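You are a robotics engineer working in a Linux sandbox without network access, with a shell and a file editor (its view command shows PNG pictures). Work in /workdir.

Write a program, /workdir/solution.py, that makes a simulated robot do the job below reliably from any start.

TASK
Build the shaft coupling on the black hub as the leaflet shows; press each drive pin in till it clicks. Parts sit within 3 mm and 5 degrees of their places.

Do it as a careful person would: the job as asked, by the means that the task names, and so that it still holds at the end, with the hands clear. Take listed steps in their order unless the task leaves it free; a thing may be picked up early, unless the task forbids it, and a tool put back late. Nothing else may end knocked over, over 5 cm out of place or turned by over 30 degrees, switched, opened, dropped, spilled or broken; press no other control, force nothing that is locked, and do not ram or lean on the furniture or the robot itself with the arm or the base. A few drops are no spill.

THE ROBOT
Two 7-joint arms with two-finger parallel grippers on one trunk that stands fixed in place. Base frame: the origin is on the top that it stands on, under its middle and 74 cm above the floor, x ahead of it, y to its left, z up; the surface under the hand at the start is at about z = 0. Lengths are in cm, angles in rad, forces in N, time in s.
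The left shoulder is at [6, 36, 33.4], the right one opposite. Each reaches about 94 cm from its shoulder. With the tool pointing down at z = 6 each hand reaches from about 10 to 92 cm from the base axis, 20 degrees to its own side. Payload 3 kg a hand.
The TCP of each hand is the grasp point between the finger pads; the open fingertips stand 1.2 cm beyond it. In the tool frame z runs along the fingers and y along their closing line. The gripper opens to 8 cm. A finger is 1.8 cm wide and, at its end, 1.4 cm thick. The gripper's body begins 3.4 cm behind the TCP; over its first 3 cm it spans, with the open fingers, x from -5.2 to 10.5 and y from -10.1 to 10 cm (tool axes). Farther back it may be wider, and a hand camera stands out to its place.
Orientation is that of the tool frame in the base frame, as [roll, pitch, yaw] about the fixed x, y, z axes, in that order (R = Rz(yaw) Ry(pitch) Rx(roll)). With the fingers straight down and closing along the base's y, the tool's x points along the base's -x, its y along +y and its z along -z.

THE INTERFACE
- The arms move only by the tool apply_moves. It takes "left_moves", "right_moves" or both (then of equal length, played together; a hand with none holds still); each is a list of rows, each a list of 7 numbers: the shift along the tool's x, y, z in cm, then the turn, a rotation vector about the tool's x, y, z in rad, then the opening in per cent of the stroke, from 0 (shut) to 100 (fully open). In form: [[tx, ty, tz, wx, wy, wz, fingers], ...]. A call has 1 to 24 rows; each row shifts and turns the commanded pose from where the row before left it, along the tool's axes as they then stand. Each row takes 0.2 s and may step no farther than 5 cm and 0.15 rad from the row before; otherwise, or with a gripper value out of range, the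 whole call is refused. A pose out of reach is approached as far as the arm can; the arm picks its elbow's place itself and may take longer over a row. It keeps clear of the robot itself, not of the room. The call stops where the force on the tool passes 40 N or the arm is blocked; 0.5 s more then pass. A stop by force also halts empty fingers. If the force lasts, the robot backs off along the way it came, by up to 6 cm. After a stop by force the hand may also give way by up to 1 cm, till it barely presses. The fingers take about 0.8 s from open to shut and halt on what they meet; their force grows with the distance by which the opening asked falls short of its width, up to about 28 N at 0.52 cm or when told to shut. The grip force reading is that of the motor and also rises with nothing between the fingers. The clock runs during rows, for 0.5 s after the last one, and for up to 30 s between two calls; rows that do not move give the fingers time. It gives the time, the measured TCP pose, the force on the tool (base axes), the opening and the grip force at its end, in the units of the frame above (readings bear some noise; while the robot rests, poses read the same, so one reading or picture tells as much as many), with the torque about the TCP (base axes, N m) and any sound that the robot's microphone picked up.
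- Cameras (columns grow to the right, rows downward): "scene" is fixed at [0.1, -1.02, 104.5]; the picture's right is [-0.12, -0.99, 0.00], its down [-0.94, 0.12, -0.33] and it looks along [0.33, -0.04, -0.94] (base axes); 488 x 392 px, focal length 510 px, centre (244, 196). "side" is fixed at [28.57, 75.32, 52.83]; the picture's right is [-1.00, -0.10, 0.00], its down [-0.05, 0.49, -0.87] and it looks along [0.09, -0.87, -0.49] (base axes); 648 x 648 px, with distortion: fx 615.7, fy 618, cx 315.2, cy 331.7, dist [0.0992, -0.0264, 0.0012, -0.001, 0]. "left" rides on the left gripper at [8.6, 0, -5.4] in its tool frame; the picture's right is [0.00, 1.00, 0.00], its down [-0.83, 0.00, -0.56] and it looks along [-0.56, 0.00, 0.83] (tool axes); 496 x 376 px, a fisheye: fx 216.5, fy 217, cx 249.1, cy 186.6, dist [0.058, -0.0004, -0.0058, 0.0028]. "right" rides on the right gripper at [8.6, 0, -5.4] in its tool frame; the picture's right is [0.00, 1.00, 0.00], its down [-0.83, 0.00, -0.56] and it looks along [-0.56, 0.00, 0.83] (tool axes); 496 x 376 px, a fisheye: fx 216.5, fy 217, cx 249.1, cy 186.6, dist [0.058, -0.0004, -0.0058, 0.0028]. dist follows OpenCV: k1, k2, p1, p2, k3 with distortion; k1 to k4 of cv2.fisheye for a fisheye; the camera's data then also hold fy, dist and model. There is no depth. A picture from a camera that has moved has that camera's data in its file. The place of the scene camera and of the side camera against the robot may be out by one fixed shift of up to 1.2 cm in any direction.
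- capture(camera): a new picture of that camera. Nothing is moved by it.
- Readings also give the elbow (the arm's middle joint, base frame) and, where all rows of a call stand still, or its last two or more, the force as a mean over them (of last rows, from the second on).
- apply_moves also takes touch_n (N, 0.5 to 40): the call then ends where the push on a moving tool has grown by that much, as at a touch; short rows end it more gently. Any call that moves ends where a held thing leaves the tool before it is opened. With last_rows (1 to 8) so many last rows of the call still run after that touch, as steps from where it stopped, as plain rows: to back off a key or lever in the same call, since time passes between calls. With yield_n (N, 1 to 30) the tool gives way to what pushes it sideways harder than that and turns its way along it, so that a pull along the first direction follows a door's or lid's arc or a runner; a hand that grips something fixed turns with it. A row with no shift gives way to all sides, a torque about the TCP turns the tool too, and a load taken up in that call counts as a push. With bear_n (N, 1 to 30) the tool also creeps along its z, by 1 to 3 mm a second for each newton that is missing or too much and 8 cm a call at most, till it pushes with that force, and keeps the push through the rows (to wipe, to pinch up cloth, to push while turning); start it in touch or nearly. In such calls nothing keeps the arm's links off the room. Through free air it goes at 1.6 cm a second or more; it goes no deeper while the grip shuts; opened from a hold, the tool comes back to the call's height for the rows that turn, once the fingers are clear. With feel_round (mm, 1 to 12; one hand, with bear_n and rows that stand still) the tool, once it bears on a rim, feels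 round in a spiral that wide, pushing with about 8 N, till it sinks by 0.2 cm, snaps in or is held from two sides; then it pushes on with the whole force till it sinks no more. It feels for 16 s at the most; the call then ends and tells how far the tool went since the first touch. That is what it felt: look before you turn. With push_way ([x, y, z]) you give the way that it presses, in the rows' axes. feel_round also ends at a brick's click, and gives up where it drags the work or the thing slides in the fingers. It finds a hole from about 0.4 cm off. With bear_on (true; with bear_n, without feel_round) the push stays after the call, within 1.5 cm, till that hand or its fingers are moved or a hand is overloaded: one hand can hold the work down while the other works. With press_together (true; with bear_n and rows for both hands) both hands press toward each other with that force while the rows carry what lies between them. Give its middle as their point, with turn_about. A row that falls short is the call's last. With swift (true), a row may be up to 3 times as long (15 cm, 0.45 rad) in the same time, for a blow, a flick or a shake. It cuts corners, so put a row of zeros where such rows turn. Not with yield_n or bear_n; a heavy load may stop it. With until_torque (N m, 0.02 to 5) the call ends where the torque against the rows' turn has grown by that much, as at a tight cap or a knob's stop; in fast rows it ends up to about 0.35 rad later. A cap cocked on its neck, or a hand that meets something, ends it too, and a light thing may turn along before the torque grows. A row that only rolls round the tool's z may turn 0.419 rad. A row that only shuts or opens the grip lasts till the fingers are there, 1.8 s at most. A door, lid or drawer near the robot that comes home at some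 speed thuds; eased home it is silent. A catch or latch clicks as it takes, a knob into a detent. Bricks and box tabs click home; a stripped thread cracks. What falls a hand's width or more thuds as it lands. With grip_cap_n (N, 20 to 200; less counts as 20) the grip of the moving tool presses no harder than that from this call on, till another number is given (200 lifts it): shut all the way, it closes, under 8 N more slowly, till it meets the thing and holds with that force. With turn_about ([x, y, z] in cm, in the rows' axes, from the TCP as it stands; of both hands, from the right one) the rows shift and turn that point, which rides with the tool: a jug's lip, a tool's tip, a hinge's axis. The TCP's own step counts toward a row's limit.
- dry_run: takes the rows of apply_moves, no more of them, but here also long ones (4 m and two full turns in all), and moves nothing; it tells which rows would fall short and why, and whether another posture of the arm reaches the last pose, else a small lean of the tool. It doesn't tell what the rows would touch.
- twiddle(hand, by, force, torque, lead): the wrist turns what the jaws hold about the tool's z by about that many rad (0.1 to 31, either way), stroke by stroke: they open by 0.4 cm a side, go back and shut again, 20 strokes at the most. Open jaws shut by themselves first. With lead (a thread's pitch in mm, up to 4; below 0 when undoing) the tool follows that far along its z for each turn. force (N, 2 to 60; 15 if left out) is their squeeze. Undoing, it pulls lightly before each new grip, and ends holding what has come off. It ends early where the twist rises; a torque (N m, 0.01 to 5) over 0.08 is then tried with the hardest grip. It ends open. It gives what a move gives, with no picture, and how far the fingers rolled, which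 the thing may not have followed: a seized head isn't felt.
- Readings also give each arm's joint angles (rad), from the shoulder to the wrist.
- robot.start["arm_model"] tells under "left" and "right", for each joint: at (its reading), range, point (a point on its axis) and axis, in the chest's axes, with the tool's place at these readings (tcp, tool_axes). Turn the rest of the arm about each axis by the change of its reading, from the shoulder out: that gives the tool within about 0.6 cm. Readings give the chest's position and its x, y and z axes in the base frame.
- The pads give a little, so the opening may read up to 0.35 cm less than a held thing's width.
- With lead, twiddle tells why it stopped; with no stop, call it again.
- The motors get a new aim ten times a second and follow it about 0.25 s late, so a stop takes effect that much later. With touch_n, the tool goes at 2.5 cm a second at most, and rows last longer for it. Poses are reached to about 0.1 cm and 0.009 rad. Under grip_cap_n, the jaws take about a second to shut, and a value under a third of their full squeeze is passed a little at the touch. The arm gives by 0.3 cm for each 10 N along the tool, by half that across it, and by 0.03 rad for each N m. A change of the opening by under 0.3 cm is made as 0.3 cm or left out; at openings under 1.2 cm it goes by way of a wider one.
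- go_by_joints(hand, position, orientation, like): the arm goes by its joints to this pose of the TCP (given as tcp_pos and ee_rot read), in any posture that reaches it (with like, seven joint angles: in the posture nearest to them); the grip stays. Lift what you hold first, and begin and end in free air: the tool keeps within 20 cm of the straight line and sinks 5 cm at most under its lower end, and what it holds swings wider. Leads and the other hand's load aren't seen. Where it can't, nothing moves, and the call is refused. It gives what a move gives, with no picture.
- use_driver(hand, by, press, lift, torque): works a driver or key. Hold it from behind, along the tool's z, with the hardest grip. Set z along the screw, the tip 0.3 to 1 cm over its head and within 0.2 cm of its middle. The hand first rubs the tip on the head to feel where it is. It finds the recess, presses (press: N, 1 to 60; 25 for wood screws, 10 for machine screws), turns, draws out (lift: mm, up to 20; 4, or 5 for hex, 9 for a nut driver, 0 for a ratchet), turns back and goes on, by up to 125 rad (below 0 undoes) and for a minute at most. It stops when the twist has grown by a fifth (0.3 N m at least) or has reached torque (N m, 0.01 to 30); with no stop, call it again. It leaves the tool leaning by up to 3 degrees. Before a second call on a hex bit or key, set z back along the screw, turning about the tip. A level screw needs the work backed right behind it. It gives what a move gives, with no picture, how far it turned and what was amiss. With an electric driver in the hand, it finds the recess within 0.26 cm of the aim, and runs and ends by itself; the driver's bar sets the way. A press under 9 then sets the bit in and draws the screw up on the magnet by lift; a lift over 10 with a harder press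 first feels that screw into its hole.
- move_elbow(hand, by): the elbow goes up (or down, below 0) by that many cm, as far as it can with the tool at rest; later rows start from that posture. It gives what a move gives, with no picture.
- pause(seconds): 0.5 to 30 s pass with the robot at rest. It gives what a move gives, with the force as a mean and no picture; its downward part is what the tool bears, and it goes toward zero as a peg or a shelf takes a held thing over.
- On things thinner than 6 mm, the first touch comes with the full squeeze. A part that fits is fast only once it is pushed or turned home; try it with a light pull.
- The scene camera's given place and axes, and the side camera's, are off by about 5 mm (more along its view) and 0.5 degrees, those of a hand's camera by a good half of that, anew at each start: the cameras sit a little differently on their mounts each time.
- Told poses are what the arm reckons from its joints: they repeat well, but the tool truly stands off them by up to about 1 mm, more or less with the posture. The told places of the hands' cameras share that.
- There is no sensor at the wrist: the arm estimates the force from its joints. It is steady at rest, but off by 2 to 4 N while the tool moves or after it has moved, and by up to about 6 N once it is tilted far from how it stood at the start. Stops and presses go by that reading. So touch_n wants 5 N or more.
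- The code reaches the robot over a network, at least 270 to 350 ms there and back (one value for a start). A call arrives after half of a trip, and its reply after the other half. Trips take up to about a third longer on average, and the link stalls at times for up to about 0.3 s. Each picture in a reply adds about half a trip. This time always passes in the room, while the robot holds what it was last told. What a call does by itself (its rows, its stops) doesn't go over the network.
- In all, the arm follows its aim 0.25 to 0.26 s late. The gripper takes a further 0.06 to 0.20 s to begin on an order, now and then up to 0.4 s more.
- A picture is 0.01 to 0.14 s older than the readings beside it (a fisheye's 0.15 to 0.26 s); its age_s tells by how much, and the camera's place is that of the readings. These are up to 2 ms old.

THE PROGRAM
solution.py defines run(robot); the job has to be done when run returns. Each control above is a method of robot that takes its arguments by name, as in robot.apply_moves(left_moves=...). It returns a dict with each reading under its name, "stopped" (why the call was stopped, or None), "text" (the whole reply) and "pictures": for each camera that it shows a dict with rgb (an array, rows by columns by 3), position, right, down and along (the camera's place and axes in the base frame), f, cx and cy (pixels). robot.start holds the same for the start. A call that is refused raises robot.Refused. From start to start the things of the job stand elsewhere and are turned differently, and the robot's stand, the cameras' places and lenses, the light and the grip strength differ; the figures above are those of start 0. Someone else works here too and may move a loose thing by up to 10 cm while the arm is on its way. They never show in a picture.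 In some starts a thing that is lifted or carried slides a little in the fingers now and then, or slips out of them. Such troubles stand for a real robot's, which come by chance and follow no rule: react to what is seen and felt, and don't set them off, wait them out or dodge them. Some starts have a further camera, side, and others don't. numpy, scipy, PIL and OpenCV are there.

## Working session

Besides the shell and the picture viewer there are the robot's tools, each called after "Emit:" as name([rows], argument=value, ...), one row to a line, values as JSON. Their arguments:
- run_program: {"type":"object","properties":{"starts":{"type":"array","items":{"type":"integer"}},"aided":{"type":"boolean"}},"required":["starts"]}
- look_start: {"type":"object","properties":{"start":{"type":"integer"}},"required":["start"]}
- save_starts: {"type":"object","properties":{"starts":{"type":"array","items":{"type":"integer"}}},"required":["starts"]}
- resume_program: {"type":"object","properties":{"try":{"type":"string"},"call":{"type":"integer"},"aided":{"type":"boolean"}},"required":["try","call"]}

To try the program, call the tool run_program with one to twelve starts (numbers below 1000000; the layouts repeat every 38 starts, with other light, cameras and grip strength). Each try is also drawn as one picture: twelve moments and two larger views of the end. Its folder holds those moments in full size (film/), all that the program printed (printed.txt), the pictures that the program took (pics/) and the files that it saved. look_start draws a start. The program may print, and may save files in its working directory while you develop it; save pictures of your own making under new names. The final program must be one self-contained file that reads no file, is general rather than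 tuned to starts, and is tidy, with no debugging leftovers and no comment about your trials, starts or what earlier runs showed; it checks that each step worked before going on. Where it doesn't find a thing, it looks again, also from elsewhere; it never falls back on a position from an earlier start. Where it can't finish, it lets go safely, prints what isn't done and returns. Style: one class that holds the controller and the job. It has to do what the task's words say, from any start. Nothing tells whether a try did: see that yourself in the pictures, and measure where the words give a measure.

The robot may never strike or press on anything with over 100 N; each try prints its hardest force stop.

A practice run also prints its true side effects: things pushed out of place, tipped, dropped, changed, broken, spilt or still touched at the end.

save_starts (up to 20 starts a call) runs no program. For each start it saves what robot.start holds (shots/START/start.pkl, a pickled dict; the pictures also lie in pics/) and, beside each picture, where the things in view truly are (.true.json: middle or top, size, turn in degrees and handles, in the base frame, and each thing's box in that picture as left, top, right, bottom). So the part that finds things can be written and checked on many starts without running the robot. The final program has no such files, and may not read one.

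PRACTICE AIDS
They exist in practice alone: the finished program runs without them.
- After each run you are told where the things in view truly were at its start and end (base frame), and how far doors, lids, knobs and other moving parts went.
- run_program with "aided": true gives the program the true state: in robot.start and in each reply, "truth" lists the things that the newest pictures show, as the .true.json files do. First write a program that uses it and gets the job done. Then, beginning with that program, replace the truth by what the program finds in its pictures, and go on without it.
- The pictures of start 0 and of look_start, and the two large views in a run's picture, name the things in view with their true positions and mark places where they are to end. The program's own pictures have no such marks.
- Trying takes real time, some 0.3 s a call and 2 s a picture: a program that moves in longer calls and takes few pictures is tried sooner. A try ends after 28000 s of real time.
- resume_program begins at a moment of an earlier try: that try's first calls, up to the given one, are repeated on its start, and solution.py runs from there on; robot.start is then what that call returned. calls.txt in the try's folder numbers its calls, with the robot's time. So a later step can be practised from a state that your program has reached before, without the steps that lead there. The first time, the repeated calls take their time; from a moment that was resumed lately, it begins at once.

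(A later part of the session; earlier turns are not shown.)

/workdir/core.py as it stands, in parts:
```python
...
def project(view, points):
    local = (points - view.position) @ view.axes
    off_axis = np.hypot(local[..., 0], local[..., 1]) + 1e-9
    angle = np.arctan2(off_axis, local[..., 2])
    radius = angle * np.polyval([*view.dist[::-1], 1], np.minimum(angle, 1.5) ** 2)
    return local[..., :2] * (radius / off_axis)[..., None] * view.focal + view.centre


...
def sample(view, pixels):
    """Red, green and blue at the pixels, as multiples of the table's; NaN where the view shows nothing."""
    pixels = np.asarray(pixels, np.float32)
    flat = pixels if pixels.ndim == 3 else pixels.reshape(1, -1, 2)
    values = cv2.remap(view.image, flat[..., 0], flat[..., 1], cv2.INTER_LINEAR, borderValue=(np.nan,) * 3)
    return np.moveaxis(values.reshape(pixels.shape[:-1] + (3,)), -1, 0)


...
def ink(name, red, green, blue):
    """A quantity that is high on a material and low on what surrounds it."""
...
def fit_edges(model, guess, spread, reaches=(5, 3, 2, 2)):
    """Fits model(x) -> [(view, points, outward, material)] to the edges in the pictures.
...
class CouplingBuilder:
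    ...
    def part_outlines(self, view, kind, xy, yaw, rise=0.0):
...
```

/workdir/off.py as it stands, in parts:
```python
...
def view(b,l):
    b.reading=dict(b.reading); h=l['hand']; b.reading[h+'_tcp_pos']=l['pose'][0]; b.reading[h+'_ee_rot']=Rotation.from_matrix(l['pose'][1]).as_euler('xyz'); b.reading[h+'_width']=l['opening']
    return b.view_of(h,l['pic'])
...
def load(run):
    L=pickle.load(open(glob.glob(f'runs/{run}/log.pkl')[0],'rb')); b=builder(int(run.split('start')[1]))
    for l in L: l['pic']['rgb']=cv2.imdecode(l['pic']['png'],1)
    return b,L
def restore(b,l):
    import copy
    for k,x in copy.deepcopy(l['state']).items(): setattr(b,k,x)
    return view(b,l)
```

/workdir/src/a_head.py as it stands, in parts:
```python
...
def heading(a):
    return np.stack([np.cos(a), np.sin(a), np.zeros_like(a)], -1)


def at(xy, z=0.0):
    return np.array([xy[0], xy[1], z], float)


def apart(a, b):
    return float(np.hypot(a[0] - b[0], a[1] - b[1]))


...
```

```bash
cd /workdir; cat src/a_vision.py src/c_see.py
```

```text
def corrected(view, fix):
    """The view with its camera shifted and turned by a small correction in the camera's own axes."""
    position, axes = view.told
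    return changed(view, position=position + axes @ fix[:3], axes=axes @ Rotation.from_rotvec(fix[3:]).as_matrix())


def project(view, points):
    local = (points - view.position) @ view.axes
    off_axis = np.hypot(local[..., 0], local[..., 1]) + 1e-9
    angle = np.arctan2(off_axis, local[..., 2])
    radius = angle * np.polyval([*view.dist[::-1], 1], np.minimum(angle, 1.5) ** 2)
    return local[..., :2] * (radius / off_axis)[..., None] * view.focal + view.centre


def masked(view, *shapes):
    """The view with what the shapes (tool-frame balls) hide blanked out."""
    hidden = np.zeros(view.image.shape[:2], np.uint8)
    for balls in shapes:
        pixels = project(view, placed(balls, *view.tool)[:, :3])
        cv2.fillConvexPoly(hidden, cv2.convexHull(pixels.round().astype(np.int32)), 1)
    return changed(view, image=np.where(cv2.dilate(hidden, np.ones((3, 3)))[..., None], np.float32("nan"), view.image))


def sample(view, pixels):
    """Red, green and blue at the pixels, as multiples of the table's; NaN where the view shows nothing."""
    pixels = np.asarray(pixels, np.float32)
    flat = pixels if pixels.ndim == 3 else pixels.reshape(1, -1, 2)
    values = cv2.remap(view.image, flat[..., 0], flat[..., 1], cv2.INTER_LINEAR, borderValue=(np.nan,) * 3)
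    return np.moveaxis(values.reshape(pixels.shape[:-1] + (3,)), -1, 0)


def top_view(view, corners, z, cell, within=np.inf):
    """A rectangle of the level plane at height z, up to so far from the camera: its points and their colours."""
    x, y = (np.arange(max(c - within, low), max(min(c + within, high), c - within + 1, low + 1), cell)
            for c, low, high in zip(view.position, *corners))
    points = np.stack(np.meshgrid(x, y, [z], indexing="ij"), -1)[:, :, 0]
    return points, colours(view, points)


def colours(view, points):
    """Which materials show at the points, from colour ratios against the green top."""
    red, green, blue = sample(view, project(view, points))
    warm, cool, light = np.log(red / green), np.log(blue / green), np.log(green)
    grey = (warm > 0.09) & (warm < 0.36) & (cool > -0.02) & (warm + cool > 0.19)
    return Record(shown=np.isfinite(green), table=(np.abs(warm) < 0.1) & (np.abs(cool) < 0.09) & (light > -2),
                  pale=grey & (light > -0.3), dark=grey & (cool > 0.1) & (light <= -0.3), buffer=warm > 0.75,
                  collar=(warm > 0.12) & (cool < -0.16) & (cool < -0.95 * warm),
                  wood=(warm > 0.25) & (warm < 0.8) & (cool < -0.3 * warm) & (cool > -0.95 * warm))


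def stencil(cell, reach):
    steps = np.arange(-np.ceil(reach / cell), np.ceil(reach / cell) + 1) * cell
    return np.meshgrid(steps, steps, indexing="ij")


def share(mask, shape):
    """At every cell, the share of the stencil's shape that the mask fills."""
    return cv2.filter2D(mask.astype(np.float32), -1, shape.astype(np.float32) / shape.sum(), borderType=cv2.BORDER_CONSTANT)


def peaks(score, least, cells):
    """Cells where the score passes `least` and is the highest within so many cells, best first."""
    score = score.copy()
    while score.max() > least:
        i, j = np.unravel_index(score.argmax(), score.shape)
        yield i, j, float(score[i, j])
        cv2.circle(score, (int(j), int(i)), int(cells), -1.0, -1)


def largest_patch(mask, cells):
    """The largest connected part of a mask that is at least so many cells wide."""
    wide = cv2.morphologyEx(mask.astype(np.uint8), cv2.MORPH_OPEN, np.ones((cells, cells)))
    labels = cv2.connectedComponents(wide)[1]
    return labels == 1 + np.bincount(labels.ravel(), minlength=2)[1:].argmax()


def outline(view, xy, radius, bottom, top, count=32):
    """The silhouette of an upright cylinder: its top rim on the far side, its foot on the near side."""
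    points, outward = circle(at(xy), radius, count)
    points[:, 2] = np.where(((points - view.position) * outward).sum(1) > 0, top, bottom)
    return points, outward


def pin_outline(view, centre, way):
    """The bright part of a lying pin, `way` leading from its thick end to its thin one."""
    stations = np.r_[np.linspace(0.3, PIN_SHANK - 0.3, 7), np.linspace(PIN_SHANK + 0.3, PIN.height - 0.3, 4)]
    spine = centre + 0.12 * UP + np.outer(stations - PIN.height / 2, way)
    radii = np.where(stations < PIN_SHANK, PIN.radius, PIN_THIN)[:, None] * 0.88
    sight = centre - view.position
    across = np.cross(way, sight) / np.linalg.norm(np.cross(way, sight))
    points, outward = [spine + radii * across, spine - radii * across], [across + 0 * spine, -across + 0 * spine]
    angles = np.linspace(-0.7, 0.7, 5)[:, None]
    for sign, radius in ((-1, PIN.radius - 0.1), (1, PIN_THIN - 0.1)):
        end = centre + sign * way * (PIN.height / 2 - 0.05)
        points.append(end + radius * (np.cos(angles) * UP + np.sin(angles) * np.cross(UP, way)))
        outward.append(sign * way + 0 * angles)
    return np.concatenate(points), np.concatenate(outward)


def box_outline(view, xy, yaw, half, top):
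    """The silhouette of a box that stands on the table."""
    steps = np.array([-0.8, -0.6, -0.4, 0.4, 0.6, 0.8])
    local = np.array([(s, side, 0) for side in (-1, 1) for s in steps] + [(side, s, 0) for side in (-1, 1) for s in steps])
    points, outward = at(xy) + (local * at(half)) @ turn_z(yaw).T, np.trunc(local) @ turn_z(yaw).T
    points[:, 2] = np.where(((points - view.position) * outward).sum(1) > 0, top, 0)
    return points, outward


def ink(name, red, green, blue):
    """A quantity that is high on a material and low on what surrounds it."""
    if name == "grey":
        return np.clip(np.log(red * blue / green ** 2) / 0.36, 0, 1)
    if name == "wood":
        return np.clip(np.log(red / green) / 0.45, 0, 1)
    return {"light": green, "shade": -green, "buffer": red - green, "collar": (red + green) / 2 - blue}[name]


def edge_near(view, points, outward, material, reach):
    """Where the ink falls off most steeply near each outline point."""
    pixels = project(view, points)
    ways = project(view, points + 0.02 * outward) - pixels
    ways /= np.linalg.norm(ways, axis=1, keepdims=True)
    steps = np.arange(-reach - 0.75, reach + 0.8, 0.25)
    profile = ink(material, *sample(view, pixels[:, None] + steps[:, None] * ways[:, None]))
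    fall = np.nan_to_num(profile[:, :-6] - profile[:, 6:])
    best = fall[:, 1:-1].argmax(1) + 1
    before, peak, after = (fall[np.arange(len(best)), best + k] for k in (-1, 0, 1))
    offset = steps[best + 3] + 0.125 * np.clip((before - after) / np.minimum(before - 2 * peak + after, -1e-6), -1, 1)
    shown = np.isfinite(profile[:, np.abs(steps) < 2.3]).all(1)
    return Record(pixels=pixels + offset[:, None] * ways, ways=ways, shown=shown,
                  found=shown & (peak > 0.15) & (peak >= np.maximum(before, after)))


def fit_edges(model, guess, spread, reaches=(5, 3, 2, 2)):
    """Fits model(x) -> [(view, points, outward, material)] to the edges in the pictures.

    Returns x and how well it fits, from 0 to 1."""
    x = guess = np.array(guess, float)
    for reach in reaches:
        edges = [edge_near(*outline, reach) for outline in model(x)]

        def misses(x):
            return np.concatenate([((project(view, points) - edge.pixels) * edge.ways).sum(1)[edge.found]
                                   for (view, points, _, _), edge in zip(model(x), edges)])

        def residuals(x):
            miss = misses(x) * 4 / reach
            return np.r_[reach / 4 * np.sign(miss) * np.sqrt(np.log1p(miss ** 2)), 0.3 * (x - guess) / spread]

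        x = least_squares(residuals, x, x_scale=spread, max_nfev=12).x
    shown = np.concatenate([edge.shown for edge in edges])
    return x, np.exp(-misses(x) ** 2).sum() / max(shown.sum(), 0.4 * len(shown))

    # ------------------------------------------------------------------ seeing

    def view_of(self, hand, picture):
        """A hand camera's picture with the hand blanked out; `bare` still shows what the hand holds."""
        arm = self.arms[hand]
        rgb = cv2.GaussianBlur(picture["rgb"].astype(np.float32), (0, 0), 0.6) + 4
        green = (rgb[..., 1] > 1.05 * np.maximum(rgb[..., 0], rgb[..., 2])) & (rgb[..., 1] > 30)
        if green.sum() > 3000:
            arm.table_colour = np.median(rgb[green], 0)
        axes = Rotation.from_matrix(np.transpose([picture[k] for k in ("right", "down", "along")])).as_matrix()
        view = Record(hand=hand, tool=self.pose(hand), told=(np.array(picture["position"], float), axes),
                      dist=np.array(picture["dist"]), image=(rgb / arm.table_colour).astype(np.float32),
                      focal=np.array([picture["f"], picture["fy"]]), centre=np.array([picture["cx"], picture["cy"]]))
        palm = np.array([[x, y, z, 0] for x, z in ((2.6, -3.2), (4, -6)) for y in np.linspace(-11, 11, 7)])
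        opening = self.reading[hand + "_width"]
        bare = masked(corrected(view, arm.lens_fix), palm, finger_balls(opening, [-1]), finger_balls(opening, [1]))
        return changed(masked(bare, load_balls(arm.load)) if arm.load else bare, bare=bare)

    def look(self, hand):
        return self.view_of(hand, self.robot.capture(camera=hand)["pictures"][hand])

    def look_at(self, hands, target, distance, tilt=0.0, azimuth=None, aim=0.22):
        """Takes a picture of a point, as nearly from the wanted pose as the arms allow.

        `aim` is the least angle between the fingers and the line of sight."""
        azimuths = AZIMUTHS + (azimuth or 0.0)
        for more_tilt, farther in ((0, 1), (0, 1.3), (0.3, 1.1), (0.3, 1.5), (0.6, 1.2), (0.6, 1.7), (-0.4, 1.5)):
            axes, angle = downward(azimuths, tilt + more_tilt), max(aim, 0.55 * (tilt + more_tilt))
            positions = target - axes @ (LENS + distance * farther * np.array([-np.sin(angle), 0, np.cos(angle)]))
            options = []
            for hand in hands:
                costs = self.costs(hand, positions, axes, self.tool_balls(hand)[len(BODY):] + [0, 0, 0, 1],
                                   self.obstacles(), approach=0)
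                costs += (azimuth is not None) * 8 * np.abs(wrap(AZIMUTHS)) + apart(self.arms[hand].shoulder, target) / 20
                options += [(cost, hand, k) for k, cost in enumerate(costs) if np.isfinite(cost) and positions[k, 2] > 5]
            for _, hand, k in sorted(options)[:3]:
                self.park(OTHER[hand])
                if self.route(hand, positions[k], axes[k]):
                    self.travel(hand, positions[k], axes[k])
                    return self.look(hand)
        raise RuntimeError(f"no hand can look at {np.round(target)}")

    def spot_discs(self, view, kind):
        """The black hub or the cover in a view, as a list of at most one part."""
        cell = 0.25
        points, seen = top_view(view, self.table, PARTS[kind].height, cell, 1.1 * view.position[2] + 8)
        mask = seen.dark if kind == "hub" else seen.pale
        r = np.hypot(*stencil(cell, 8.6))
        around = (r > 7.5) & (r < 8.5)
        score = (share(mask, ((r > 6.1) & (r < 6.7)) | ((r > 2.4) & (r < 3.1))) - share(mask, around)
                 - (share(seen.table, around) < 0.4))
        for i, j, _ in peaks(score, 0.55, 40):
            angles = np.arange(120) * np.pi / 60
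            rings = points[i, j] + np.multiply.outer(BOLT_RADIUS + np.linspace(-0.7, 0.7, 5), heading(angles))
            found = colours(view, rings)
            holes = found.shown & ~(found.dark if kind == "hub" else found.pale)
            sixfold = (holes * np.exp(6j * angles)).mean()
            if abs(sixfold) > 0.06:
                return [Record(kind=kind, xy=points[i, j, :2], yaw=np.angle(sixfold) / 6)]
        return []

    def spot_parts(self, view):
        """The loose parts that a view shows on the table."""
        cell = 0.125
        points, seen = top_view(view, self.table, 0.8, cell, 1.1 * view.position[2] + 3)
        x, y = stencil(cell, 3.4)
        r = np.hypot(x, y)
        parts = self.spot_discs(view, "cover")
        for kind, mask, margin in (("spacer", seen.pale, 0.5), ("collar", seen.collar, 0.45), ("buffer", seen.buffer, 0.8)):
            ring = PARTS[kind]
            wall = (r > ring.bore + 0.1) & (r < ring.radius - 0.05)
            around = (r > ring.radius + margin) & (r < ring.radius + margin + 0.5)
            score = share(mask, wall) - share(mask, around) - (share(seen.table, around) < 0.4)
            if kind == "spacer":
                score -= share(mask, r < 0.8)
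            parts += [Record(kind=kind, xy=points[i, j, :2], yaw=0.0) for i, j, _ in peaks(score, 0.6, 2.2 / cell)]
        scores, yaws = [], np.arange(12) * np.pi / 12
        for yaw in yaws:
            along, across = np.abs(x * np.cos(yaw) + y * np.sin(yaw)), np.abs(y * np.cos(yaw) - x * np.sin(yaw))
            outside = np.maximum(along - PIN.height / 2, across - 0.6)
            scores.append(share(seen.pale, outside < -0.05) - share(seen.pale, (outside > 0.25) & (outside < 0.8)))
        score = np.max(scores, 0) - (share(seen.table, (r > 2.4) & (r < 3.2)) < 0.4)
        for i, j, _ in peaks(score, 0.6, 1.5 / cell):
            pin = Record(kind="pin", xy=points[i, j, :2], yaw=yaws[np.argmax([s[i, j] for s in scores])])
            spine = points[i, j] + np.outer(np.linspace(-2, 2, 9), heading(pin.yaw))
            beside = [colours(view, spine + side * heading(pin.yaw + np.pi / 2)).pale.mean() for side in (-1.3, 1.3)]
            beyond = colours(view, points[i, j] + np.outer([-3.1, 3.1], heading(pin.yaw))).pale
            taken = any(gaps(np.r_[pin.xy, 0.5, 0][None], self.part_blocks(p)) < 0.4 for p in parts)
            if max(beside) < 0.5 and not beyond.all() and not taken:
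                parts.append(pin)
        parts = [p for p in parts if p.kind == "cover" or self.in_sight(view, p.xy)]
        return [p for p in (self.measure([view], p) for p in parts) if p.fit > 0.5]

    def on_table(self, xy, margin):
        return ((xy > self.table[0] + margin) & (xy < self.table[1] - margin)).all(-1)

    def in_sight(self, view, xy, z=0.8):
        """Whether a place on the table shows in the view, not too slantwise and not hidden."""
        point = at(xy, z)
        sight = view.position - point
        if apart(view.position, xy) > 1.25 * sight[2] or not self.on_table(xy, 2):
            return False
        ray = point + np.outer(np.arange(0, 1, 0.5 / np.linalg.norm(sight)), sight)
        return (colours(view, circle(point, 2.0, 12)[0]).shown.all()
                and gaps(np.c_[ray, np.zeros(len(ray))], self.fixtures() + self.hub_blocks()) > -0.1)

    def note(self, view):
        """Brings the list of loose parts up to date with a view."""
        seen, kept = self.spot_parts(view), []
        for old in self.parts:
            new = self.nearest(seen, old.kind, old.xy, 1.8)
            if new:
                seen = [part for part in seen if part is not new]
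                if old.kind == "cover":
                    new.yaw = old.yaw + wrap(new.yaw - old.yaw, SIXTH)
                if new.range < old.range + 8:
                    vars(old).update(vars(new))
            patch = np.concatenate([circle(at(old.xy, 0.6), r * PARTS[old.kind].radius, 12)[0] for r in (0.5, 0.9)])
            bare = self.in_sight(view, old.xy) and colours(view, patch).table.mean() > 0.85
            replaced = any(apart(p.xy, old.xy) < (1.2 if p.kind != old.kind else 2 * PARTS[p.kind].radius - 0.5) for p in seen)
            if new or not (bare or replaced):
                kept.append(old)
        self.parts = kept + seen

    @staticmethod
    def nearest(parts, kind, xy, within):
        near = [part for part in parts if part.kind == kind and apart(part.xy, xy) < within]
        return min(near, key=lambda part: apart(part.xy, xy), default=None)

    def part_outlines(self, view, kind, xy, yaw, rise=0.0):
        shape = PARTS[kind]
        if kind == "pin":
            return [(view, *pin_outline(view, at(xy, PIN.radius + rise), heading(yaw)), "grey")]
        if kind == "hub":
            outlines = [(view, *outline(view, xy, 6.66, rise + FACE - 0.4, rise + FACE, 48), "grey")]
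            for index in HOLES:
                outlines += self.stack_outlines(view, self.site(index, Record(xy=xy, yaw=yaw)), self.stacks[index], rise)
            return outlines + self.part_outlines(view, "spacer", xy, 0, rise + FACE)[:len(self.stacks[CENTRE])]
        if kind == "cover":
            outlines = [(view, *outline(view, xy, shape.radius, rise, rise + shape.height, 48), "grey")]
            for index in HOLES:
                centre = at(self.site(index, Record(xy=xy, yaw=yaw)), rise + shape.height)
                outlines.append((view, *circle(centre, COVER_HOLE, 16), "shade"))
            return outlines
        if kind == "buffer":
            return [(view, *outline(view, xy, shape.radius, rise + 0.25, rise + shape.height - 0.25), "buffer")]
        top, material = at(xy, rise + shape.height), "light" if kind == "spacer" else kind
        bore, outward = circle(top, shape.bore + 0.03, 16)
        return [(view, *circle(top, shape.radius - 0.03), material), (view, bore, -outward, material)]

    def stack_outlines(self, view, xy, stack, rise):
        """The edges of one of the hub's holes with what has been fitted there."""
        rim = at(xy, rise + FACE + 0.1)
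        if not stack:
            return [(view, *circle(rim, 0.875, 16), "light"), (view, *circle(rim, 0.553, 16), "shade")]
        top = (view, *circle(at(xy, rise + PIN_TOP - 0.08), PIN.radius - 0.03, 16), "light")
        near_side = heading(np.arctan2(*(view.position - rim)[1::-1]) + np.linspace(-1.6, 1.6, 10))
        if stack[-1] == "buffer":
            return self.part_outlines(view, "buffer", xy, 0, rise + PARTS["buffer"].seat)
        if stack[-1] == "collar":
            collar = PARTS["collar"]
            return [top, (view, at(xy, rise + FACE + collar.height) + (collar.radius - 0.03) * near_side, near_side, "collar")]
        return [top, (view, rim + 0.875 * near_side, near_side, "light")]

    def measure(self, views, part):
        """The part fitted to its edges in the views, and how far it lies off the reckoned height where they tell."""
        fits = []
        large = part.kind in ("hub", "cover")
        for yaw in (part.yaw, part.yaw + np.pi)[:1 + (part.kind == "pin" and len(views) == 1)]:
            fits.append(fit_edges(lambda x: [o for v in views for o in self.part_outlines(v, part.kind, x[:2], *x[2:])],
                                  [*part.xy, yaw, 0], [0.5, 0.5, 0.2, 0.15 if len(views) > 1 or large else 0.001],
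                                  (7, 4, 2.5, 2) if large else (4, 2.5, 2)))
        x, fit = max(fits, key=lambda f: f[1])
        return changed(part, xy=x[:2], yaw=x[2], rise=x[3], fit=fit, range=np.linalg.norm(views[0].position - at(x)))

    def measure_load(self, view):
        """How the part in a hand sits against where it is thought to be, in its own axes: shift, turn and fit."""
        load = self.arms[view.hand].load
        base, axes = view.tool[0] + view.tool[1] @ load.base, view.tool[1] @ load.axes
        own = changed(view.bare, position=axes.T @ (view.position - base), axes=axes.T @ view.axes)
        x, fit = fit_edges(lambda x: self.part_outlines(own, load.kind, x[:2], x[3], x[2]), np.zeros(4),
                           [0.1, 0.1, 0.2, 0.03], (8, 5, 3, 2))
        return x[:3], x[3], fit
```

```bash
cd /workdir; cat src/d_survey.py; cat build.sh final.sh proxy.py exp.py ed.py off.py lay.py sh.sh tr.sh
```

```text
    # ------------------------------------------------------------------ the lie of the table

    def sweep(self, spots, height, enough=lambda: False):
        views = []
        for spot in spots:
            try:
                views.append(self.look_at(OTHER, at(spot), height, tilt=0.55, aim=0.55))
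            except RuntimeError:
                continue
            if self.hub:
                self.note(views[-1])
            if enough():
                break
        return views

    def survey(self):
        """Finds the hub, the fixtures and the parts, and calibrates both cameras on the hub."""
        for hand in OTHER:
            self.withdraw(hand, 40)
        views = self.sweep(SURVEY, 40)
        if len(views) < len(SURVEY) - 2:
            raise RuntimeError("the hands cannot look over the whole table")
        self.find_fixtures(views)
        self.find_hub(views)
        for view in views:
            self.note(view)
        for hand in OTHER:
            self.calibrate(hand)
        self.parts = []
        views = [corrected(view, self.arms[view.hand].lens_fix) for view in views]
        self.find_fixtures(views)
        for view in views:
            self.note(view)
        return True

    def find_fixtures(self, views):
        """The table is the green; the rack is the wood on it; the leaflet is the large patch that hides it."""
        cell = 0.25
        grids = [[top_view(view, [(-20, -85), (90, 85)], z, cell) for view in views] for z in (0, RACK_TOP)]
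        points = grids[0][0][0][..., :2]
        green = np.any([seen.table for _, seen in grids[0]], 0)
        top = largest_patch(green, 7)
        rows, columns = (top.sum(k) > 0.25 * top.sum(k).max() for k in (1, 0))
        self.table = points[rows][:, columns][[0, -1], [0, -1]]
        inside = self.on_table(points, 4)
        wood = np.sum([seen.wood for _, seen in grids[1]], 0) > 0.5 * np.sum([seen.shown for _, seen in grids[1]], 0)
        rack = largest_patch(wood & inside & (points[..., 0] < 50), 3)
        if rack.sum() * cell ** 2 > 30:
            centre, sides, angle = cv2.minAreaRect(points[rack].astype(np.float32))
            near = [view for view in views if apart(view.position, centre) < 35]
            x, _ = fit_edges(lambda x: [(v, *box_outline(v, x[:2], x[2], x[3:], RACK_TOP), "wood") for v in near or views],
                             [*centre, np.radians(angle + 90 * (sides[0] > sides[1])), *(np.sort(sides) / 2 - 0.3)],
                             [0.5, 0.5, 0.1, 0.5, 0.5], (8, 5, 3, 2))
            self.rack = [block(x[:2], RACK_TOP, half=x[3:] - 0.15, yaw=x[2]),
                         block(x[:2], 0.8, half=(0.9, x[4] + 1.9), yaw=x[2])]
        covered = inside & ~green & (points[..., 0] > 44)
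        for view in views:
            for cover in self.spot_discs(view, "cover"):
                covered &= np.linalg.norm(points - cover.xy, axis=-1) > PARTS["cover"].radius + 0.5
        leaflet = largest_patch(covered, 25)
        if leaflet.sum() * cell ** 2 > 100:
            (front, right), left = points[leaflet].min(0), points[leaflet][:, 1].max()
            self.leaflet = block((front + 19.5, (left + right) / 2), LEAFLET_TOP, half=(20, (left - right) / 2 + 0.5),
                                 lean=LEAFLET_LEAN)

    def find_hub(self, views):
        """Takes the hub from the view that shows it best; looks again from other places if none does."""
        for spots in ([], SURVEY, SEARCH):
            views = views + self.sweep(spots, 36)
            found = [self.measure([view], hub) for view in views for hub in self.spot_discs(view, "hub")]
            found = [hub for hub in found if hub.fit > 0.35]
            if found:
                hub = min(found, key=lambda hub: hub.range)
                self.hub = changed(hub, yaw=self.hub.yaw + wrap(hub.yaw - self.hub.yaw, SIXTH)) if self.hub else hub
                return
        raise RuntimeError("the black hub is nowhere to be seen")

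    def look_at_hub(self, hand, azimuth=None, distance=15, tilt=0.0, aim=0.22):
        """Measures the hub afresh with one hand's camera, and follows it if it has been moved."""
        for _ in range(4):
            view = self.look_at([hand], at(self.hub.xy, FACE), distance, tilt, azimuth, aim)
            guesses = [self.hub] + [changed(hub, yaw=self.hub.yaw + wrap(hub.yaw - self.hub.yaw, SIXTH))
                                    for hub in self.spot_discs(view, "hub") if apart(hub.xy, self.hub.xy) > 0.3]
            hub = max((self.measure([view], guess) for guess in guesses), key=lambda hub: hub.fit)
            if hub.fit < 0.4:
                self.find_hub([self.look_at([hand], at(self.hub.xy), 36, 0.55, aim=0.55)])
                continue
            moved, self.hub = apart(hub.xy, self.hub.xy), hub
            if moved < 1.0:
                return view
        raise RuntimeError("the black hub cannot be made out")

    def calibrate(self, hand):
        """Finds how the camera truly sits on its hand, from pictures of the hub from several sides."""
        for _ in range(3):
            views = [self.look_at_hub(hand, distance=24, tilt=0.5, aim=0.5)]
            first, places = azimuth_of(views[0].tool[1]), []
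            for turn, distance in ((1.4, 16), (0, 14), (-1.4, 16)):
                views.append(self.look_at_hub(hand, first + turn, distance))
                places.append(self.hub.xy)
            x, fit = fit_edges(lambda x: [o for v in views for o in self.part_outlines(corrected(v, x[4:]), "hub", x[:2], *x[2:4])],
                               [*np.mean(places, 0), self.hub.yaw, 0, *self.arms[hand].lens_fix],
                               [0.5, 0.5, 0.1, 0.03, 0.3, 0.3, 0.3, 0.005, 0.005, 0.005], (16, 12, 8, 5, 3, 2, 2))
            if fit > 0.7:
                self.arms[hand].lens_fix = x[4:]
                self.hub = changed(self.hub, xy=x[:2], yaw=x[2], rise=x[3])
                return
        raise RuntimeError(f"the {hand} camera cannot be calibrated")
#!/bin/bash
# build.sh [extra files]: assemble solution.py from src/
cd /workdir
python3 - "$@" <<'PY'
import sys,glob
head=open('src/a_head.py').read(); i=head.index('\n\nclass CouplingBuilder')
s=head[:i]+open('src/a_vision.py').read()+head[i:]+''.join(open(f).read() for f in sorted(glob.glob('src/[b-y]_*.py')))
open('core.py','w').write(s)
for f in sys.argv[1:]: s+=open(f).read()
if len(sys.argv)>1: open('solution.py','w').write(s)
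PY
#!/bin/bash
# final.sh: the tidy solution.py, without the logging calls
cd /workdir; ./build.sh
grep -v 'self.robot.note(' core.py > solution.py
printf '\n\ndef run(robot):\n    CouplingBuilder(robot).build()\n' >> solution.py
python3 -c "import solution"


import pickle, time, traceback
class Proxy:
    def __init__(s,robot):
        s._r=robot; s.start=robot.start; s.Refused=robot.Refused; s.out=open('out.txt','w',buffering=1); s.n=0; s.truth=robot.start.get('truth'); s.b=None; s.wall={}; s.t0=time.time()
    def watch(s,b):
        import copy
        s.b=b; s.L=[]; old=b.view_of; oldm=b.measure
        def view_of(hand,pic):
            p=dict(pic); p['png']=cv2.imencode('.png',p.pop('rgb'))[1]
            s.L.append(dict(n=s.n,who=s.who,hand=hand,pic=p,pose=b.pose(hand),opening=b.reading[hand+'_width'],truth=s.truth,state=copy.deepcopy({k:getattr(b,k) for k in('arms','parts','hub','stacks','rack','leaflet','table')})))
            return old(hand,pic)
        def measure(views,part):
            import sys
            r=oldm(views,part); f=sys._getframe(1); f=f.f_back if f.f_code.co_name[0]=='<' else f
            if f.f_code.co_name not in('spot_parts','find_hub'): s.note('     m',part.kind,len(views),r.xy.round(2),round(r.yaw,3),'rise',round(r.rise,2),'fit',round(r.fit,2),s.off(r))
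            return r
        b.view_of=view_of; b.measure=measure
    def off(s,r):
        if not s.truth: return ''
        t=min(s.truth,key=lambda t:apart(t['centre'],r.xy))
        return ('err',(r.xy-t['centre'][:2]).round(2).tolist()) if apart(t['centre'],r.xy)<1.5 else ''
    def fitted(s,kind,xy):
        T=[t for t in s.truth or [] if {'cover':'driven'}.get(kind,kind) in t['name'] and apart(t['centre'],xy)<3]
        return [(np.round(np.array(t['centre'])-at(xy),2).tolist(),t['tilt']) for t in T]
    def save(s): s.note('WALL',s.wall,time.time()-s.t0,time.process_time(),time.ctime(s.t0)); pickle.dump(s.L,open('log.pkl','wb'))
    def note(s,*a): print(*a,file=s.out)
    def __getattr__(s,name):
        def f(**k):
            import sys
            fr=sys._getframe(1); who=[]
            while fr and fr.f_code.co_name not in('run','build'):
                if fr.f_code.co_name[0]!='<': who.append(fr.f_code.co_name)
                fr=fr.f_back
            who=s.who='/'.join(who[::-1])
            h=k.get('hand') or k.get('camera') or ('left' if 'left_moves' in k else 'right')
            t0=time.time()
            try: r=getattr(s._r,name)(**k)
            except s.Refused as e:
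                s.note('   REFUSED',who,h,np.round(k.get('position',0),1),np.round(k.get('like',0),2),str(e)[:150]); raise
            s.wall[name]=s.wall.get(name,0)+time.time()-t0; s.n+=1; s.truth=r.get('truth',s.truth)
            if name=='pause': s.note(s.n,who,'PAUSE',r['left_width'],r['left_grip_force'],r['right_width'],r['right_grip_force']); return r
            if name=='capture': s.note(s.n,who,h,'PIC'); return r
            ex=[l[:170] for l in r['text'].split('\n') if not l.startswith(('left_','right_','chest','time','left joints','right joints','stops so','head pan'))]
            if name=='dry_run': s.note(s.n,who,h,ex); return r
            s.note(s.n,r['time_s'],who,h[0],r[h+'_tcp_pos'],'F',r[h+'_contact_force'],'w',r[h+'_width'],r[h+'_grip_force'],*([np.round(r[h+'_joint angles'],1)] if name=='go_by_joints' else []),*ex,s.inhand(r,h))
            return r
        return f
    def inhand(s,r,h):
        if not s.truth or not s.b or not s.b.arms[h].load: return ''
        p=np.array(r[h+'_tcp_pos']); R=Rotation.from_euler('xyz',r[h+'_ee_rot']).as_matrix()
        t=min(s.truth,key=lambda t:np.linalg.norm(t['centre']-p))
        return f"<{t['name'][-6:]} {np.round(R.T@(t['centre']-p),2)} {t['tilt']}>" if np.linalg.norm(t['centre']-p)<4 else ''

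def run(robot):
    robot=Proxy(robot); b=CouplingBuilder(robot); robot.watch(b)
    try: b.build()
    except Exception: robot.note(traceback.format_exc()); print(traceback.format_exc()[-400:])
    robot.save()
def sub(f,a,b,cnt=1):
    p='/workdir/src/'+f; s=open(p).read(); assert a in s,(f,a[:60]); open(p,'w').write(s.replace(a,b) if cnt==0 else s.replace(a,b,cnt))
def fn(f,name,new):
    import re
    p='/workdir/src/'+f; s=open(p).read(); m=re.search(r'^( *)(@staticmethod\n *)?def '+name+r'\(',s,re.M); assert m,name
    ind=m.group(1); e=re.compile(r'\n+(?= {0,%d}[^ \n])'%len(ind)).search(s,s.index(':\n',m.end()))
    j=e.start() if e else len(s.rstrip('\n'))
    open(p,'w').write(s[:m.start()]+new.strip('\n')+s[j:] if new.strip() else s[:m.start()].rstrip('\n')+s[j:])
from core import *; from tools import *
import time,glob,collections
np.set_printoptions(precision=3,suppress=True,linewidth=170)
class R: pass
def builder(n):
    r=R(); r.start=pickle.load(open(f'shots/{n%38}/start.pkl','rb')); return CouplingBuilder(r)
def view(b,l):
    b.reading=dict(b.reading); h=l['hand']; b.reading[h+'_tcp_pos']=l['pose'][0]; b.reading[h+'_ee_rot']=Rotation.from_matrix(l['pose'][1]).as_euler('xyz'); b.reading[h+'_width']=l['opening']
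    return b.view_of(h,l['pic'])
def draw(v,outs,rgb,k=3):
    im=cv2.resize(rgb[...,::-1],None,fx=k,fy=k,interpolation=cv2.INTER_CUBIC)
    for o in outs:
        for u in project(v,o[1]): cv2.circle(im,tuple(((u+.5)*k-.5).round().astype(int).tolist()),1,(255,0,255),-1)
    return im
def mosaic(b,V,z=0,cell=1/6):
    x,y=np.meshgrid(np.arange(80,-5,-cell),np.arange(62,-62,-cell),indexing='ij'); P=np.dstack([x,y,0*x+z]); best=np.full(x.shape,1e9); im=np.zeros(P.shape)
    for v in V:
        c=np.moveaxis(sample(v,project(v,P)),0,-1); d=np.linalg.norm(P-v.position,axis=-1); d[~np.isfinite(c[...,0])]=1e9
        m=d<best; best[m]=d[m]; im[m]=c[m]
    im=np.clip(im*[80,98,83],0,255).astype(np.uint8)[...,::-1].copy()
    for k in b.obstacles():
        g=gaps(np.c_[P.reshape(-1,3)+[0,0,.1],np.zeros(x.size)][:,None],[k]).reshape(x.shape)
        cs,_=cv2.findContours((g<0).astype(np.uint8),cv2.RETR_LIST,cv2.CHAIN_APPROX_NONE); cv2.drawContours(im,cs,-1,(255,0,255),1)
    return im
def load(run):
    L=pickle.load(open(glob.glob(f'runs/{run}/log.pkl')[0],'rb')); b=builder(int(run.split('start')[1]))
    for l in L: l['pic']['rgb']=cv2.imdecode(l['pic']['png'],1)
    return b,L
def restore(b,l):
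    import copy
    for k,x in copy.deepcopy(l['state']).items(): setattr(b,k,x)
    return view(b,l)
from off import *
LAY=pickle.load(open('layouts.pkl','rb'))
KIND={'driving hub':'hub','driven hub':'cover','brass collar':'collar','rubber buffer':'buffer','nylon spacer':'spacer','drive pin':'pin'}
def layout(n):
    b=builder(n); (rx,ry),T=LAY[n]
    b.rack=[block((rx,ry),RACK_TOP,half=(4.0,6.4)),block((rx,ry),0.8,half=(0.9,8.4))]
    b.table=np.array([[rx-43,ry-83],[rx+42.5,ry+41.]])
    b.leaflet=block((rx+21.5+19.5,ry-21),LEAFLET_TOP,half=(20,22),lean=LEAFLET_LEAN)
    P=[Record(kind=KIND[t['name']],xy=np.array(t['centre'][:2]),yaw=np.radians(t['yaw']),range=10) for t in T]
    b.hub=[p for p in P if p.kind=='hub'][0]; b.parts=[p for p in P if p.kind not in('hub','pin')]
    return b
#!/bin/bash
# sh.sh run from to : compact log lines between call numbers
awk -v a=$2 -v b=$3 '{ if ($1 ~ /^[0-9]+$/) n=$1; if (n>=a && n<=b) print }' runs/$1/out.txt | sed -e 's/stopped in row \([0-9]*\) ([a-z ]*): the force on the tool changed.*/TOUCH@\1/' -e 's#persist/##; s#fit/##; s#/move##; s#look_at_hub/look_at#hub#; s#travel/follow#go#; s#set_fingers#f#; s#, #,#g; s/it found no way there; nothing moved//' | cut -c1-${4:-190}
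#!/bin/bash
# tr.sh run pattern occurrence before after : log lines around a match
n=$(grep -n "$2" runs/$1/out.txt | sed -n ${3:-1}p | cut -d: -f1)
sed -n $((n-${4:-10})),$((n+${5:-0}))p runs/$1/out.txt | sed -e 's/stopped in row \([0-9]*\) ([a-z ]*): the force on the tool changed[^<]*/TOUCH@\1 /' -e 's#persist/##; s#fit/##; s#/move##; s#look_at_hub/look_at#hub#; s#travel/follow#go#; s#set_fingers#f#; s#, #,#g; s/hardest press[^:]*: [0-9]* N//; s/the [a-z]* tool went since the first touch//; s/stopped in row . ([a-z]* hand): it sank[^<]*/SANK /' | grep -v PIC | cut -c1-${6:-170}
```

```bash
cd /workdir; grep -n "TROUBLE" runs/020_start26/out.txt | head; ./tr.sh 020_start26 TROUBLE 1 60 2 170 | head -80
```

```text
111:TROUBLE the pin does not find its way in
120:TROUBLE the pin slipped out of the right hand
179:TROUBLE the pin slipped out of the right hand
565:TROUBLE the collar slipped out of the right hand
38 85.0 survey/calibrate/hub/go r [39.65,-13.92,14.02] F [1.4,-0.7,0.1] w 8.0 0.0 [ 0.3 -0.   0.3  2.7  0.   0.5  1.2] 
     m hub 1 [ 34.89 -10.55] 0.025 rise 0.44 fit 0.89 ('err',[-0.61,-0.25])
     m hub 1 [ 34.89 -10.55] 0.025 rise 0.44 fit 0.9 ('err',[-0.61,-0.25])
40 106.2 fetch/pick/look_at/park/go r [37.98,-58.0,44.04] F [1.0,0.7,0.2] w 8.0 0.0 [-0.6 -0.5 -0.   2.3 -0.   1.4 -0.1] 
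41 110.6 fetch/pick/look_at/go l [40.36,-26.82,12.6] F [0.5,0.0,0.3] w 8.0 0.1 [ 1.   0.8  0.   1.5 -0.   0.9  0. ] 
43 113.7 fetch/pick/go l [38.07,-22.69,6.93] F [1.8,0.9,-0.8] w 8.0 0.0 [ 1.1  0.7  0.   1.7 -0.   0.7  0. ] 
     m spacer 1 [ 38.02 -22.59] -0.0 rise 0.0 fit 0.84 ('err',[-0.08,0.01])
     m spacer 2 [ 38.03 -22.64] -0.0 rise -0.05 fit 0.8 ('err',[-0.07,-0.04])
45 117.4 fetch/pick/grip/lower l [38.07,-22.69,1.93] F [-0.4,0.4,1.4] w 6.1 0.1 
46 118.7 fetch/pick/grip/lower l [38.06,-22.71,1.49] F [0.0,0.6,1.2] w 6.1 0.0 
47 120.8 fetch/pick/grip/close_on/f l [38.07,-22.7,1.49] F [-0.1,0.6,1.3] w 4.5 25.9 
48 122.5 fetch/pick/withdraw l [38.04,-22.62,10.57] F [-0.8,1.7,0.3] w 4.5 26.0 <spacer [ 0.04 -0.02  1.07] 0>
49 124.1 fetch/seat/hub/go l [40.17,-12.93,13.04] F [-0.5,-1.0,0.1] w 4.43 23.9 [ 1.   0.4 -0.   2.   0.   0.7  0.4] <spacer [ 0.07 -0.01  1.04] 0>
     m hub 1 [ 35.42 -10.34] 0.025 rise -0.09 fit 0.9 ('err',[-0.08,-0.04])
51 126.1 fetch/seat/go l [35.46,-10.39,9.79] F [-0.6,1.7,-0.5] w 4.43 23.7 [ 1.   0.4 -0.   2.2  0.   0.5  0.5] <spacer [ 0.05 -0.04  1.09] 0>
52 128.0 fetch/seat/thread/lower l [35.48,-10.4,7.38] F [1.5,1.2,0.3] w 4.43 24.1 <spacer [ 0.07 -0.04  1.08] 0>
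53 130.6 fetch/seat/thread/lower l [35.48,-10.39,6.74] F [0.3,0.7,0.3] w 4.42 24.0 TOUCH@9 <spacer [-0.02  0.    1.14] 0>
SHORT spacer False [-0.   -0.02  1.45]
54 136.8 fetch/seat/thread l [35.55,-10.23,5.33] F [1.0,1.2,-0.9] w 4.42 24.0 : [0.05,0.14,0.0] SANK <spacer [0.07 0.01 1.03] 0>
55 138.5 fetch/seat/release/f l [35.56,-10.24,5.32] F [1.1,1.2,-1.3] w 5.23 0.1 
56 139.9 fetch/seat/check_seat/press/withdraw l [35.55,-10.19,10.49] F [-0.5,0.1,-0.4] w 5.23 0.0 
57 141.4 fetch/seat/check_seat/press/f l [35.55,-10.19,10.47] F [-0.4,0.0,-0.4] w 2.92 0.0 
58 143.9 fetch/seat/check_seat/press/lower l [35.5,-10.17,6.74] F [0.9,0.4,0.8] w 2.92 0.1 
59 146.9 fetch/seat/check_seat/press/lower l [35.56,-10.24,5.95] F [-0.4,0.7,2.1] w 2.92 0.1 TOUCH@11 
PRESS spacer False 0.05
60 148.2 fetch/seat/check_seat/press/withdraw l [35.49,-10.1,10.48] F [0.4,0.4,-0.2] w 2.92 0.0 
SHOWS spacer 6 False 0.05 [([0.18,0.14,4.3],0)]
61 149.8 fetch/pick/look_at/go l [32.7,-1.58,9.5] F [0.7,0.4,0.4] w 2.92 0.2 [ 0.9  0.2  0.1  2.5 -0.   0.4  0.2] 
63 152.1 fetch/pick/go l [28.62,2.61,6.84] F [-0.2,0.1,-0.2] w 2.92 0.0 [ 1.   0.2 -0.   2.7  0.   0.2  0.2] 
     m pin 1 [28.77  2.2 ] 5.621 rise 0.0 fit 0.68 
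     m pin 2 [28.63  2.35] 2.375 rise -0.01 fit 0.5 
65 155.9 fetch/pick/grip/lower l [28.31,2.6,1.91] F [0.3,0.5,0.5] w 2.92 0.2 
66 157.2 fetch/pick/grip/lower l [28.3,2.6,1.38] F [0.6,0.1,1.1] w 2.92 0.0 
67 158.8 fetch/pick/grip/close_on/f l [28.29,2.61,1.39] F [0.6,0.1,1.3] w 1.29 26.3 
68 160.5 fetch/pick/withdraw l [28.3,2.65,10.57] F [-0.3,-0.7,0.2] w 1.29 25.7 
69 163.0 fetch/hand_over/go l [42.0,-15.06,17.97] F [-1.6,-1.0,0.4] w 1.27 26.6 [ 0.8  0.3  0.2  2.1  0.3  0.4 -0.8] 
70 167.5 fetch/hand_over/go r [42.92,-24.11,20.61] F [2.4,1.2,-1.9] w 8.0 0.1 [-1.3  0.1  1.2  2.6  1.2  1.3 -2.6] 
71 171.5 fetch/hand_over r [42.26,-17.55,18.2] F [3.2,2.5,-1.1] w 2.89 0.0 
72 173.2 fetch/hand_over/close_on/f r [42.24,-17.59,18.2] F [1.7,1.8,-0.3] w 0.9 26.3 
73 174.8 fetch/hand_over/release/f l [42.02,-15.02,17.96] F [-1.0,0.0,0.2] w 2.89 0.1 
74 176.5 fetch/hand_over l [41.69,-11.98,26.42] F [0.4,-0.2,-0.1] w 2.89 0.1 
75 179.9 fetch/seat/hub/park/go l [37.97,57.99,43.99] F [0.5,0.2,-0.1] w 2.89 0.0 [-0.6 -0.5 -0.   2.3 -0.   1.4 -0.1] 
   REFUSED fetch/seat/hub/go right [ 40.7 -10.2  19. ] [ 0.31 -0.11  0.33  2.61  0.06  0.64  0.57] it found no way there; nothing moved
76 183.5 fetch/seat/hub/go/follow r [38.07,-17.14,12.92] F [2.3,1.3,2.5] w 0.91 26.3 [-0.5  0.1  0.8  2.6  0.7  0.9 -1. ] 
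77 186.8 fetch/seat/hub/go/follow r [40.74,-10.24,19.05] F [1.4,0.1,-0.1] w 0.91 26.2 [ 0.2 -0.1  0.4  2.6  0.1  0.6  0.6] 
78 188.1 fetch/seat/hub/go r [40.71,-10.24,12.99] F [1.4,-0.3,0.0] w 0.91 26.0 [ 0.4  0.1  0.2  2.6 -0.   0.5  0.6] 
     m hub 1 [ 35.48 -10.35] 0.028 rise 0.0 fit 0.86 ('err',[-0.02,-0.15])
80 190.0 fetch/seat/go r [40.15,-10.27,12.64] F [0.8,-0.2,0.1] w 0.91 25.9 [ 0.4  0.1  0.2  2.6 -0.   0.4  0.6] 
81 192.6 fetch/seat/thread/lower r [40.12,-10.25,8.58] F [1.3,0.0,0.3] w 0.91 26.0 
82 195.3 fetch/seat/thread/lower r [40.16,-10.24,8.01] F [0.3,0.0,0.6] w 0.91 26.2 TOUCH@9 
SHORT pin False [ 0.02 -0.02  1.36]
83 212.6 fetch/seat/thread r [40.24,-10.3,7.97] F [0.9,3.4,5.6] w 0.94 26.1 : [0.09,-0.07,-0.04] 
84 229.6 fetch/seat/thread r [40.26,-10.27,7.93] F [1.5,5.9,9.0] w 0.94 25.4 : [0.02,0.03,-0.04] 
TROUBLE the pin does not find its way in
85 230.9 clear_hands/withdraw r [40.17,-10.47,10.23] F [1.0,-0.3,-0.9] w 0.94 26.1 
86 232.8 clear_hands/put_down/look_at/go r [40.2,-10.47,16.2] F [1.8,-1.1,-0.6] w 0.94 26.3 [ 0.9 -0.  -0.2  2.6 -0.   0.6  0.6] 
```

```bash
cd /workdir; cat > t.py <<'E'
from off import *
import sys
rows=[]
for run in ['020_start26','020_start5','020_start8','020_start13']:
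    b,L=load(run)
    for i,l in enumerate(L):
        if l['who'].endswith('pick/look') and L[i-1]['who'].endswith('pick/look_at/look'):
            v2=restore(b,l)
            p=min(b.parts,key=lambda p:apart(p.xy,l['pose'][0]))
            if p.kind!='pin': continue
            v1=view(b,L[i-1]); out=[]
            for vs in ([v1],[v2],[v1,v2]):
                f=[fit_edges(lambda x:[o for v in vs for o in b.part_outlines(v,'pin',x[:2],*x[2:])],[*p.xy,y,0],[.5,.5,.2,.15 if len(vs)>1 else .001],(4,2.5,2))[1] for y in (p.yaw,p.yaw+np.pi)]
                out+=f
            print(run,l['n'],np.round(p.xy,1),round(p.range,1),np.round(out,2))
E
python3 t.py
```

```text
020_start26 64 [28.9  2.3] 44.4 [0.47 0.52 0.53 0.68 0.5  0.59]
020_start26 106 [46.4 20.7] 14.7 [0.84 0.44 0.71 0.48 0.8  0.46]
020_start26 131 [36.  30.8] 14.7 [0.88 0.5  0.63 0.38 0.79 0.48]
020_start26 143 [50.5 13.3] 14.7 [0.9  0.58 0.75 0.44 0.81 0.47]
020_start26 158 [45.7 17.9] 14.6 [0.79 0.47 0.64 0.4  0.75 0.45]
020_start26 185 [43.5 28.2] 14.7 [0.7  0.5  0.71 0.48 0.76 0.52]
020_start26 210 [32.3 21. ] 14.7 [0.63 0.42 0.46 0.34 0.55 0.33]
020_start26 225 [46.  17.8] 14.7 [0.79 0.47 0.7  0.35 0.74 0.47]
020_start26 256 [65.  21.5] 14.7 [0.68 0.36 0.68 0.56 0.65 0.4 ]
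020_start26 273 [45.7 17.4] 14.7 [0.77 0.48 0.67 0.49 0.74 0.46]
020_start26 305 [34.6  0.4] 14.7 [0.55 0.55 0.53 0.52 0.56 0.49]
020_start26 320 [45.9 18. ] 14.7 [0.58 0.4  0.54 0.41 0.61 0.4 ]
020_start5 89 [30.6 -0.6] 14.9 [0.79 0.56 0.62 0.31 0.6  0.45]
020_start5 119 [23.  -6.8] 15.0 [0.88 0.49 0.67 0.36 0.75 0.52]
020_start5 170 [30.6 -5.9] 15.1 [0.66 0.51 0.67 0.37 0.73 0.45]
020_start5 221 [30.2 -6.1] 14.9 [0.68 0.46 0.66 0.37 0.69 0.44]
020_start5 272 [30.7 -6.4] 15.1 [0.74 0.43 0.69 0.32 0.73 0.48]
020_start5 323 [30.2 -6.1] 15.0 [0.68 0.4  0.62 0.35 0.64 0.45]
020_start5 349 [48.6 49.5] 14.9 [0.74 0.48 0.62 0.38 0.71 0.46]
020_start5 377 [38.1  9.9] 15.0 [0.64 0.52 0.81 0.5  0.69 0.47]
020_start5 393 [30.2 -5.7] 14.9 [0.77 0.5  0.66 0.39 0.75 0.43]
020_start5 421 [43.1  7.9] 15.2 [0.62 0.46 0.28 0.38 0.48 0.48]
020_start5 437 [30.1 -5.9] 14.9 [0.77 0.48 0.65 0.47 0.77 0.49]
020_start5 462 [45.  24.2] 15.2 [0.64 0.59 0.64 0.46 0.61 0.48]
020_start5 478 [29.9 -5.9] 14.9 [0.7  0.42 0.   0.   0.36 0.22]
020_start5 483 [31.3 -0.2] 14.8 [0.71 0.5  0.62 0.42 0.68 0.42]
020_start8 95 [36.2 12.3] 15.1 [0.75 0.46 0.56 0.41 0.64 0.48]
020_start8 121 [44.1 11. ] 15.1 [0.79 0.48 0.7  0.38 0.71 0.49]
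020_start8 146 [42.9 35.2] 15.1 [0.68 0.45 0.69 0.37 0.67 0.44]
020_start8 172 [43.4 53.7] 15.1 [0.67 0.47 0.59 0.35 0.64 0.43]
020_start8 198 [28.4 23.9] 14.1 [0.75 0.47 0.67 0.31 0.68 0.39]
020_start8 223 [35.1 46.4] 16.6 [0.86 0.58 0.61 0.53 0.74 0.53]
020_start8 238 [42.1 12.3] 15.1 [0.68 0.44 0.63 0.41 0.68 0.44]
020_start13 93 [30.8 13.3] 15.6 [0.73 0.45 0.74 0.31 0.69 0.5 ]
020_start13 118 [43.4 20.4] 14.4 [0.8  0.51 0.63 0.39 0.72 0.48]
020_start13 143 [42.2 33.2] 14.5 [0.64 0.43 0.58 0.35 0.63 0.38]
020_start13 170 [43.9 38. ] 14.4 [0.8  0.41 0.67 0.38 0.74 0.47]
020_start13 196 [29.9 43.4] 17.4 [0.8  0.54 0.69 0.55 0.75 0.55]
020_start13 213 [ 42.2 -19.9] 14.4 [0.8  0.49 0.63 0.28 0.66 0.41]
020_start13 239 [52.6 34.7] 14.4 [0.76 0.45 0.75 0.54 0.76 0.48]
020_start13 255 [ 39.7 -21.8] 14.4 [0.7  0.47 0.67 0.32 0.64 0.48]
```

```bash
cd /workdir; cat > t.py <<'E'
from off import *
import sys
ims=[]; D=[]
for run in ['020_start26','020_start5','020_start8','020_start13','020_start1','020_start2','020_start6','020_start10','020_start14','020_start27']:
    b,L=load(run)
    for i,l in enumerate(L):
        if l['who'].endswith('pick/look') and L[i-1]['who'].endswith('pick/look_at/look'):
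            v2=restore(b,l)
            p=min(b.parts,key=lambda p:apart(p.xy,l['pose'][0]))
            if p.kind!='pin': continue
            v1=view(b,L[i-1])
            D.append((run,l['n'],p,v1,v2))
pickle.dump(D,open('/tmp/pins.pkl','wb'))
print(len(D))
for run,n,p,v1,v2 in D:
    if (run[9:],n) in (('26',64),('26',305),('5',421),('5',462),('26',256),('8',223),('26',131),('26',210)):
        row=[]
        for v in (v1,v2):
            a,c=np.meshgrid(np.arange(-3.5,3.5,1/40),np.arange(-2,2,1/40))
            P=at(p.xy,0.7)+a[...,None]*heading(p.yaw)+c[...,None]*heading(p.yaw+np.pi/2)
            s=sample(v,project(v,P)); rgb=np.nan_to_num(np.moveaxis(s,0,-1))*[80,98,83]
            row+= [np.clip(rgb,0,255).astype(np.uint8)[...,::-1], np.repeat((np.nan_to_num(ink('grey',*s))*255).astype(np.uint8)[...,None],3,2)]
        ims.append(np.hstack(row))
cv2.imwrite('v/a.png',np.vstack(ims))
E
python3 t.py
```

```text
99
```

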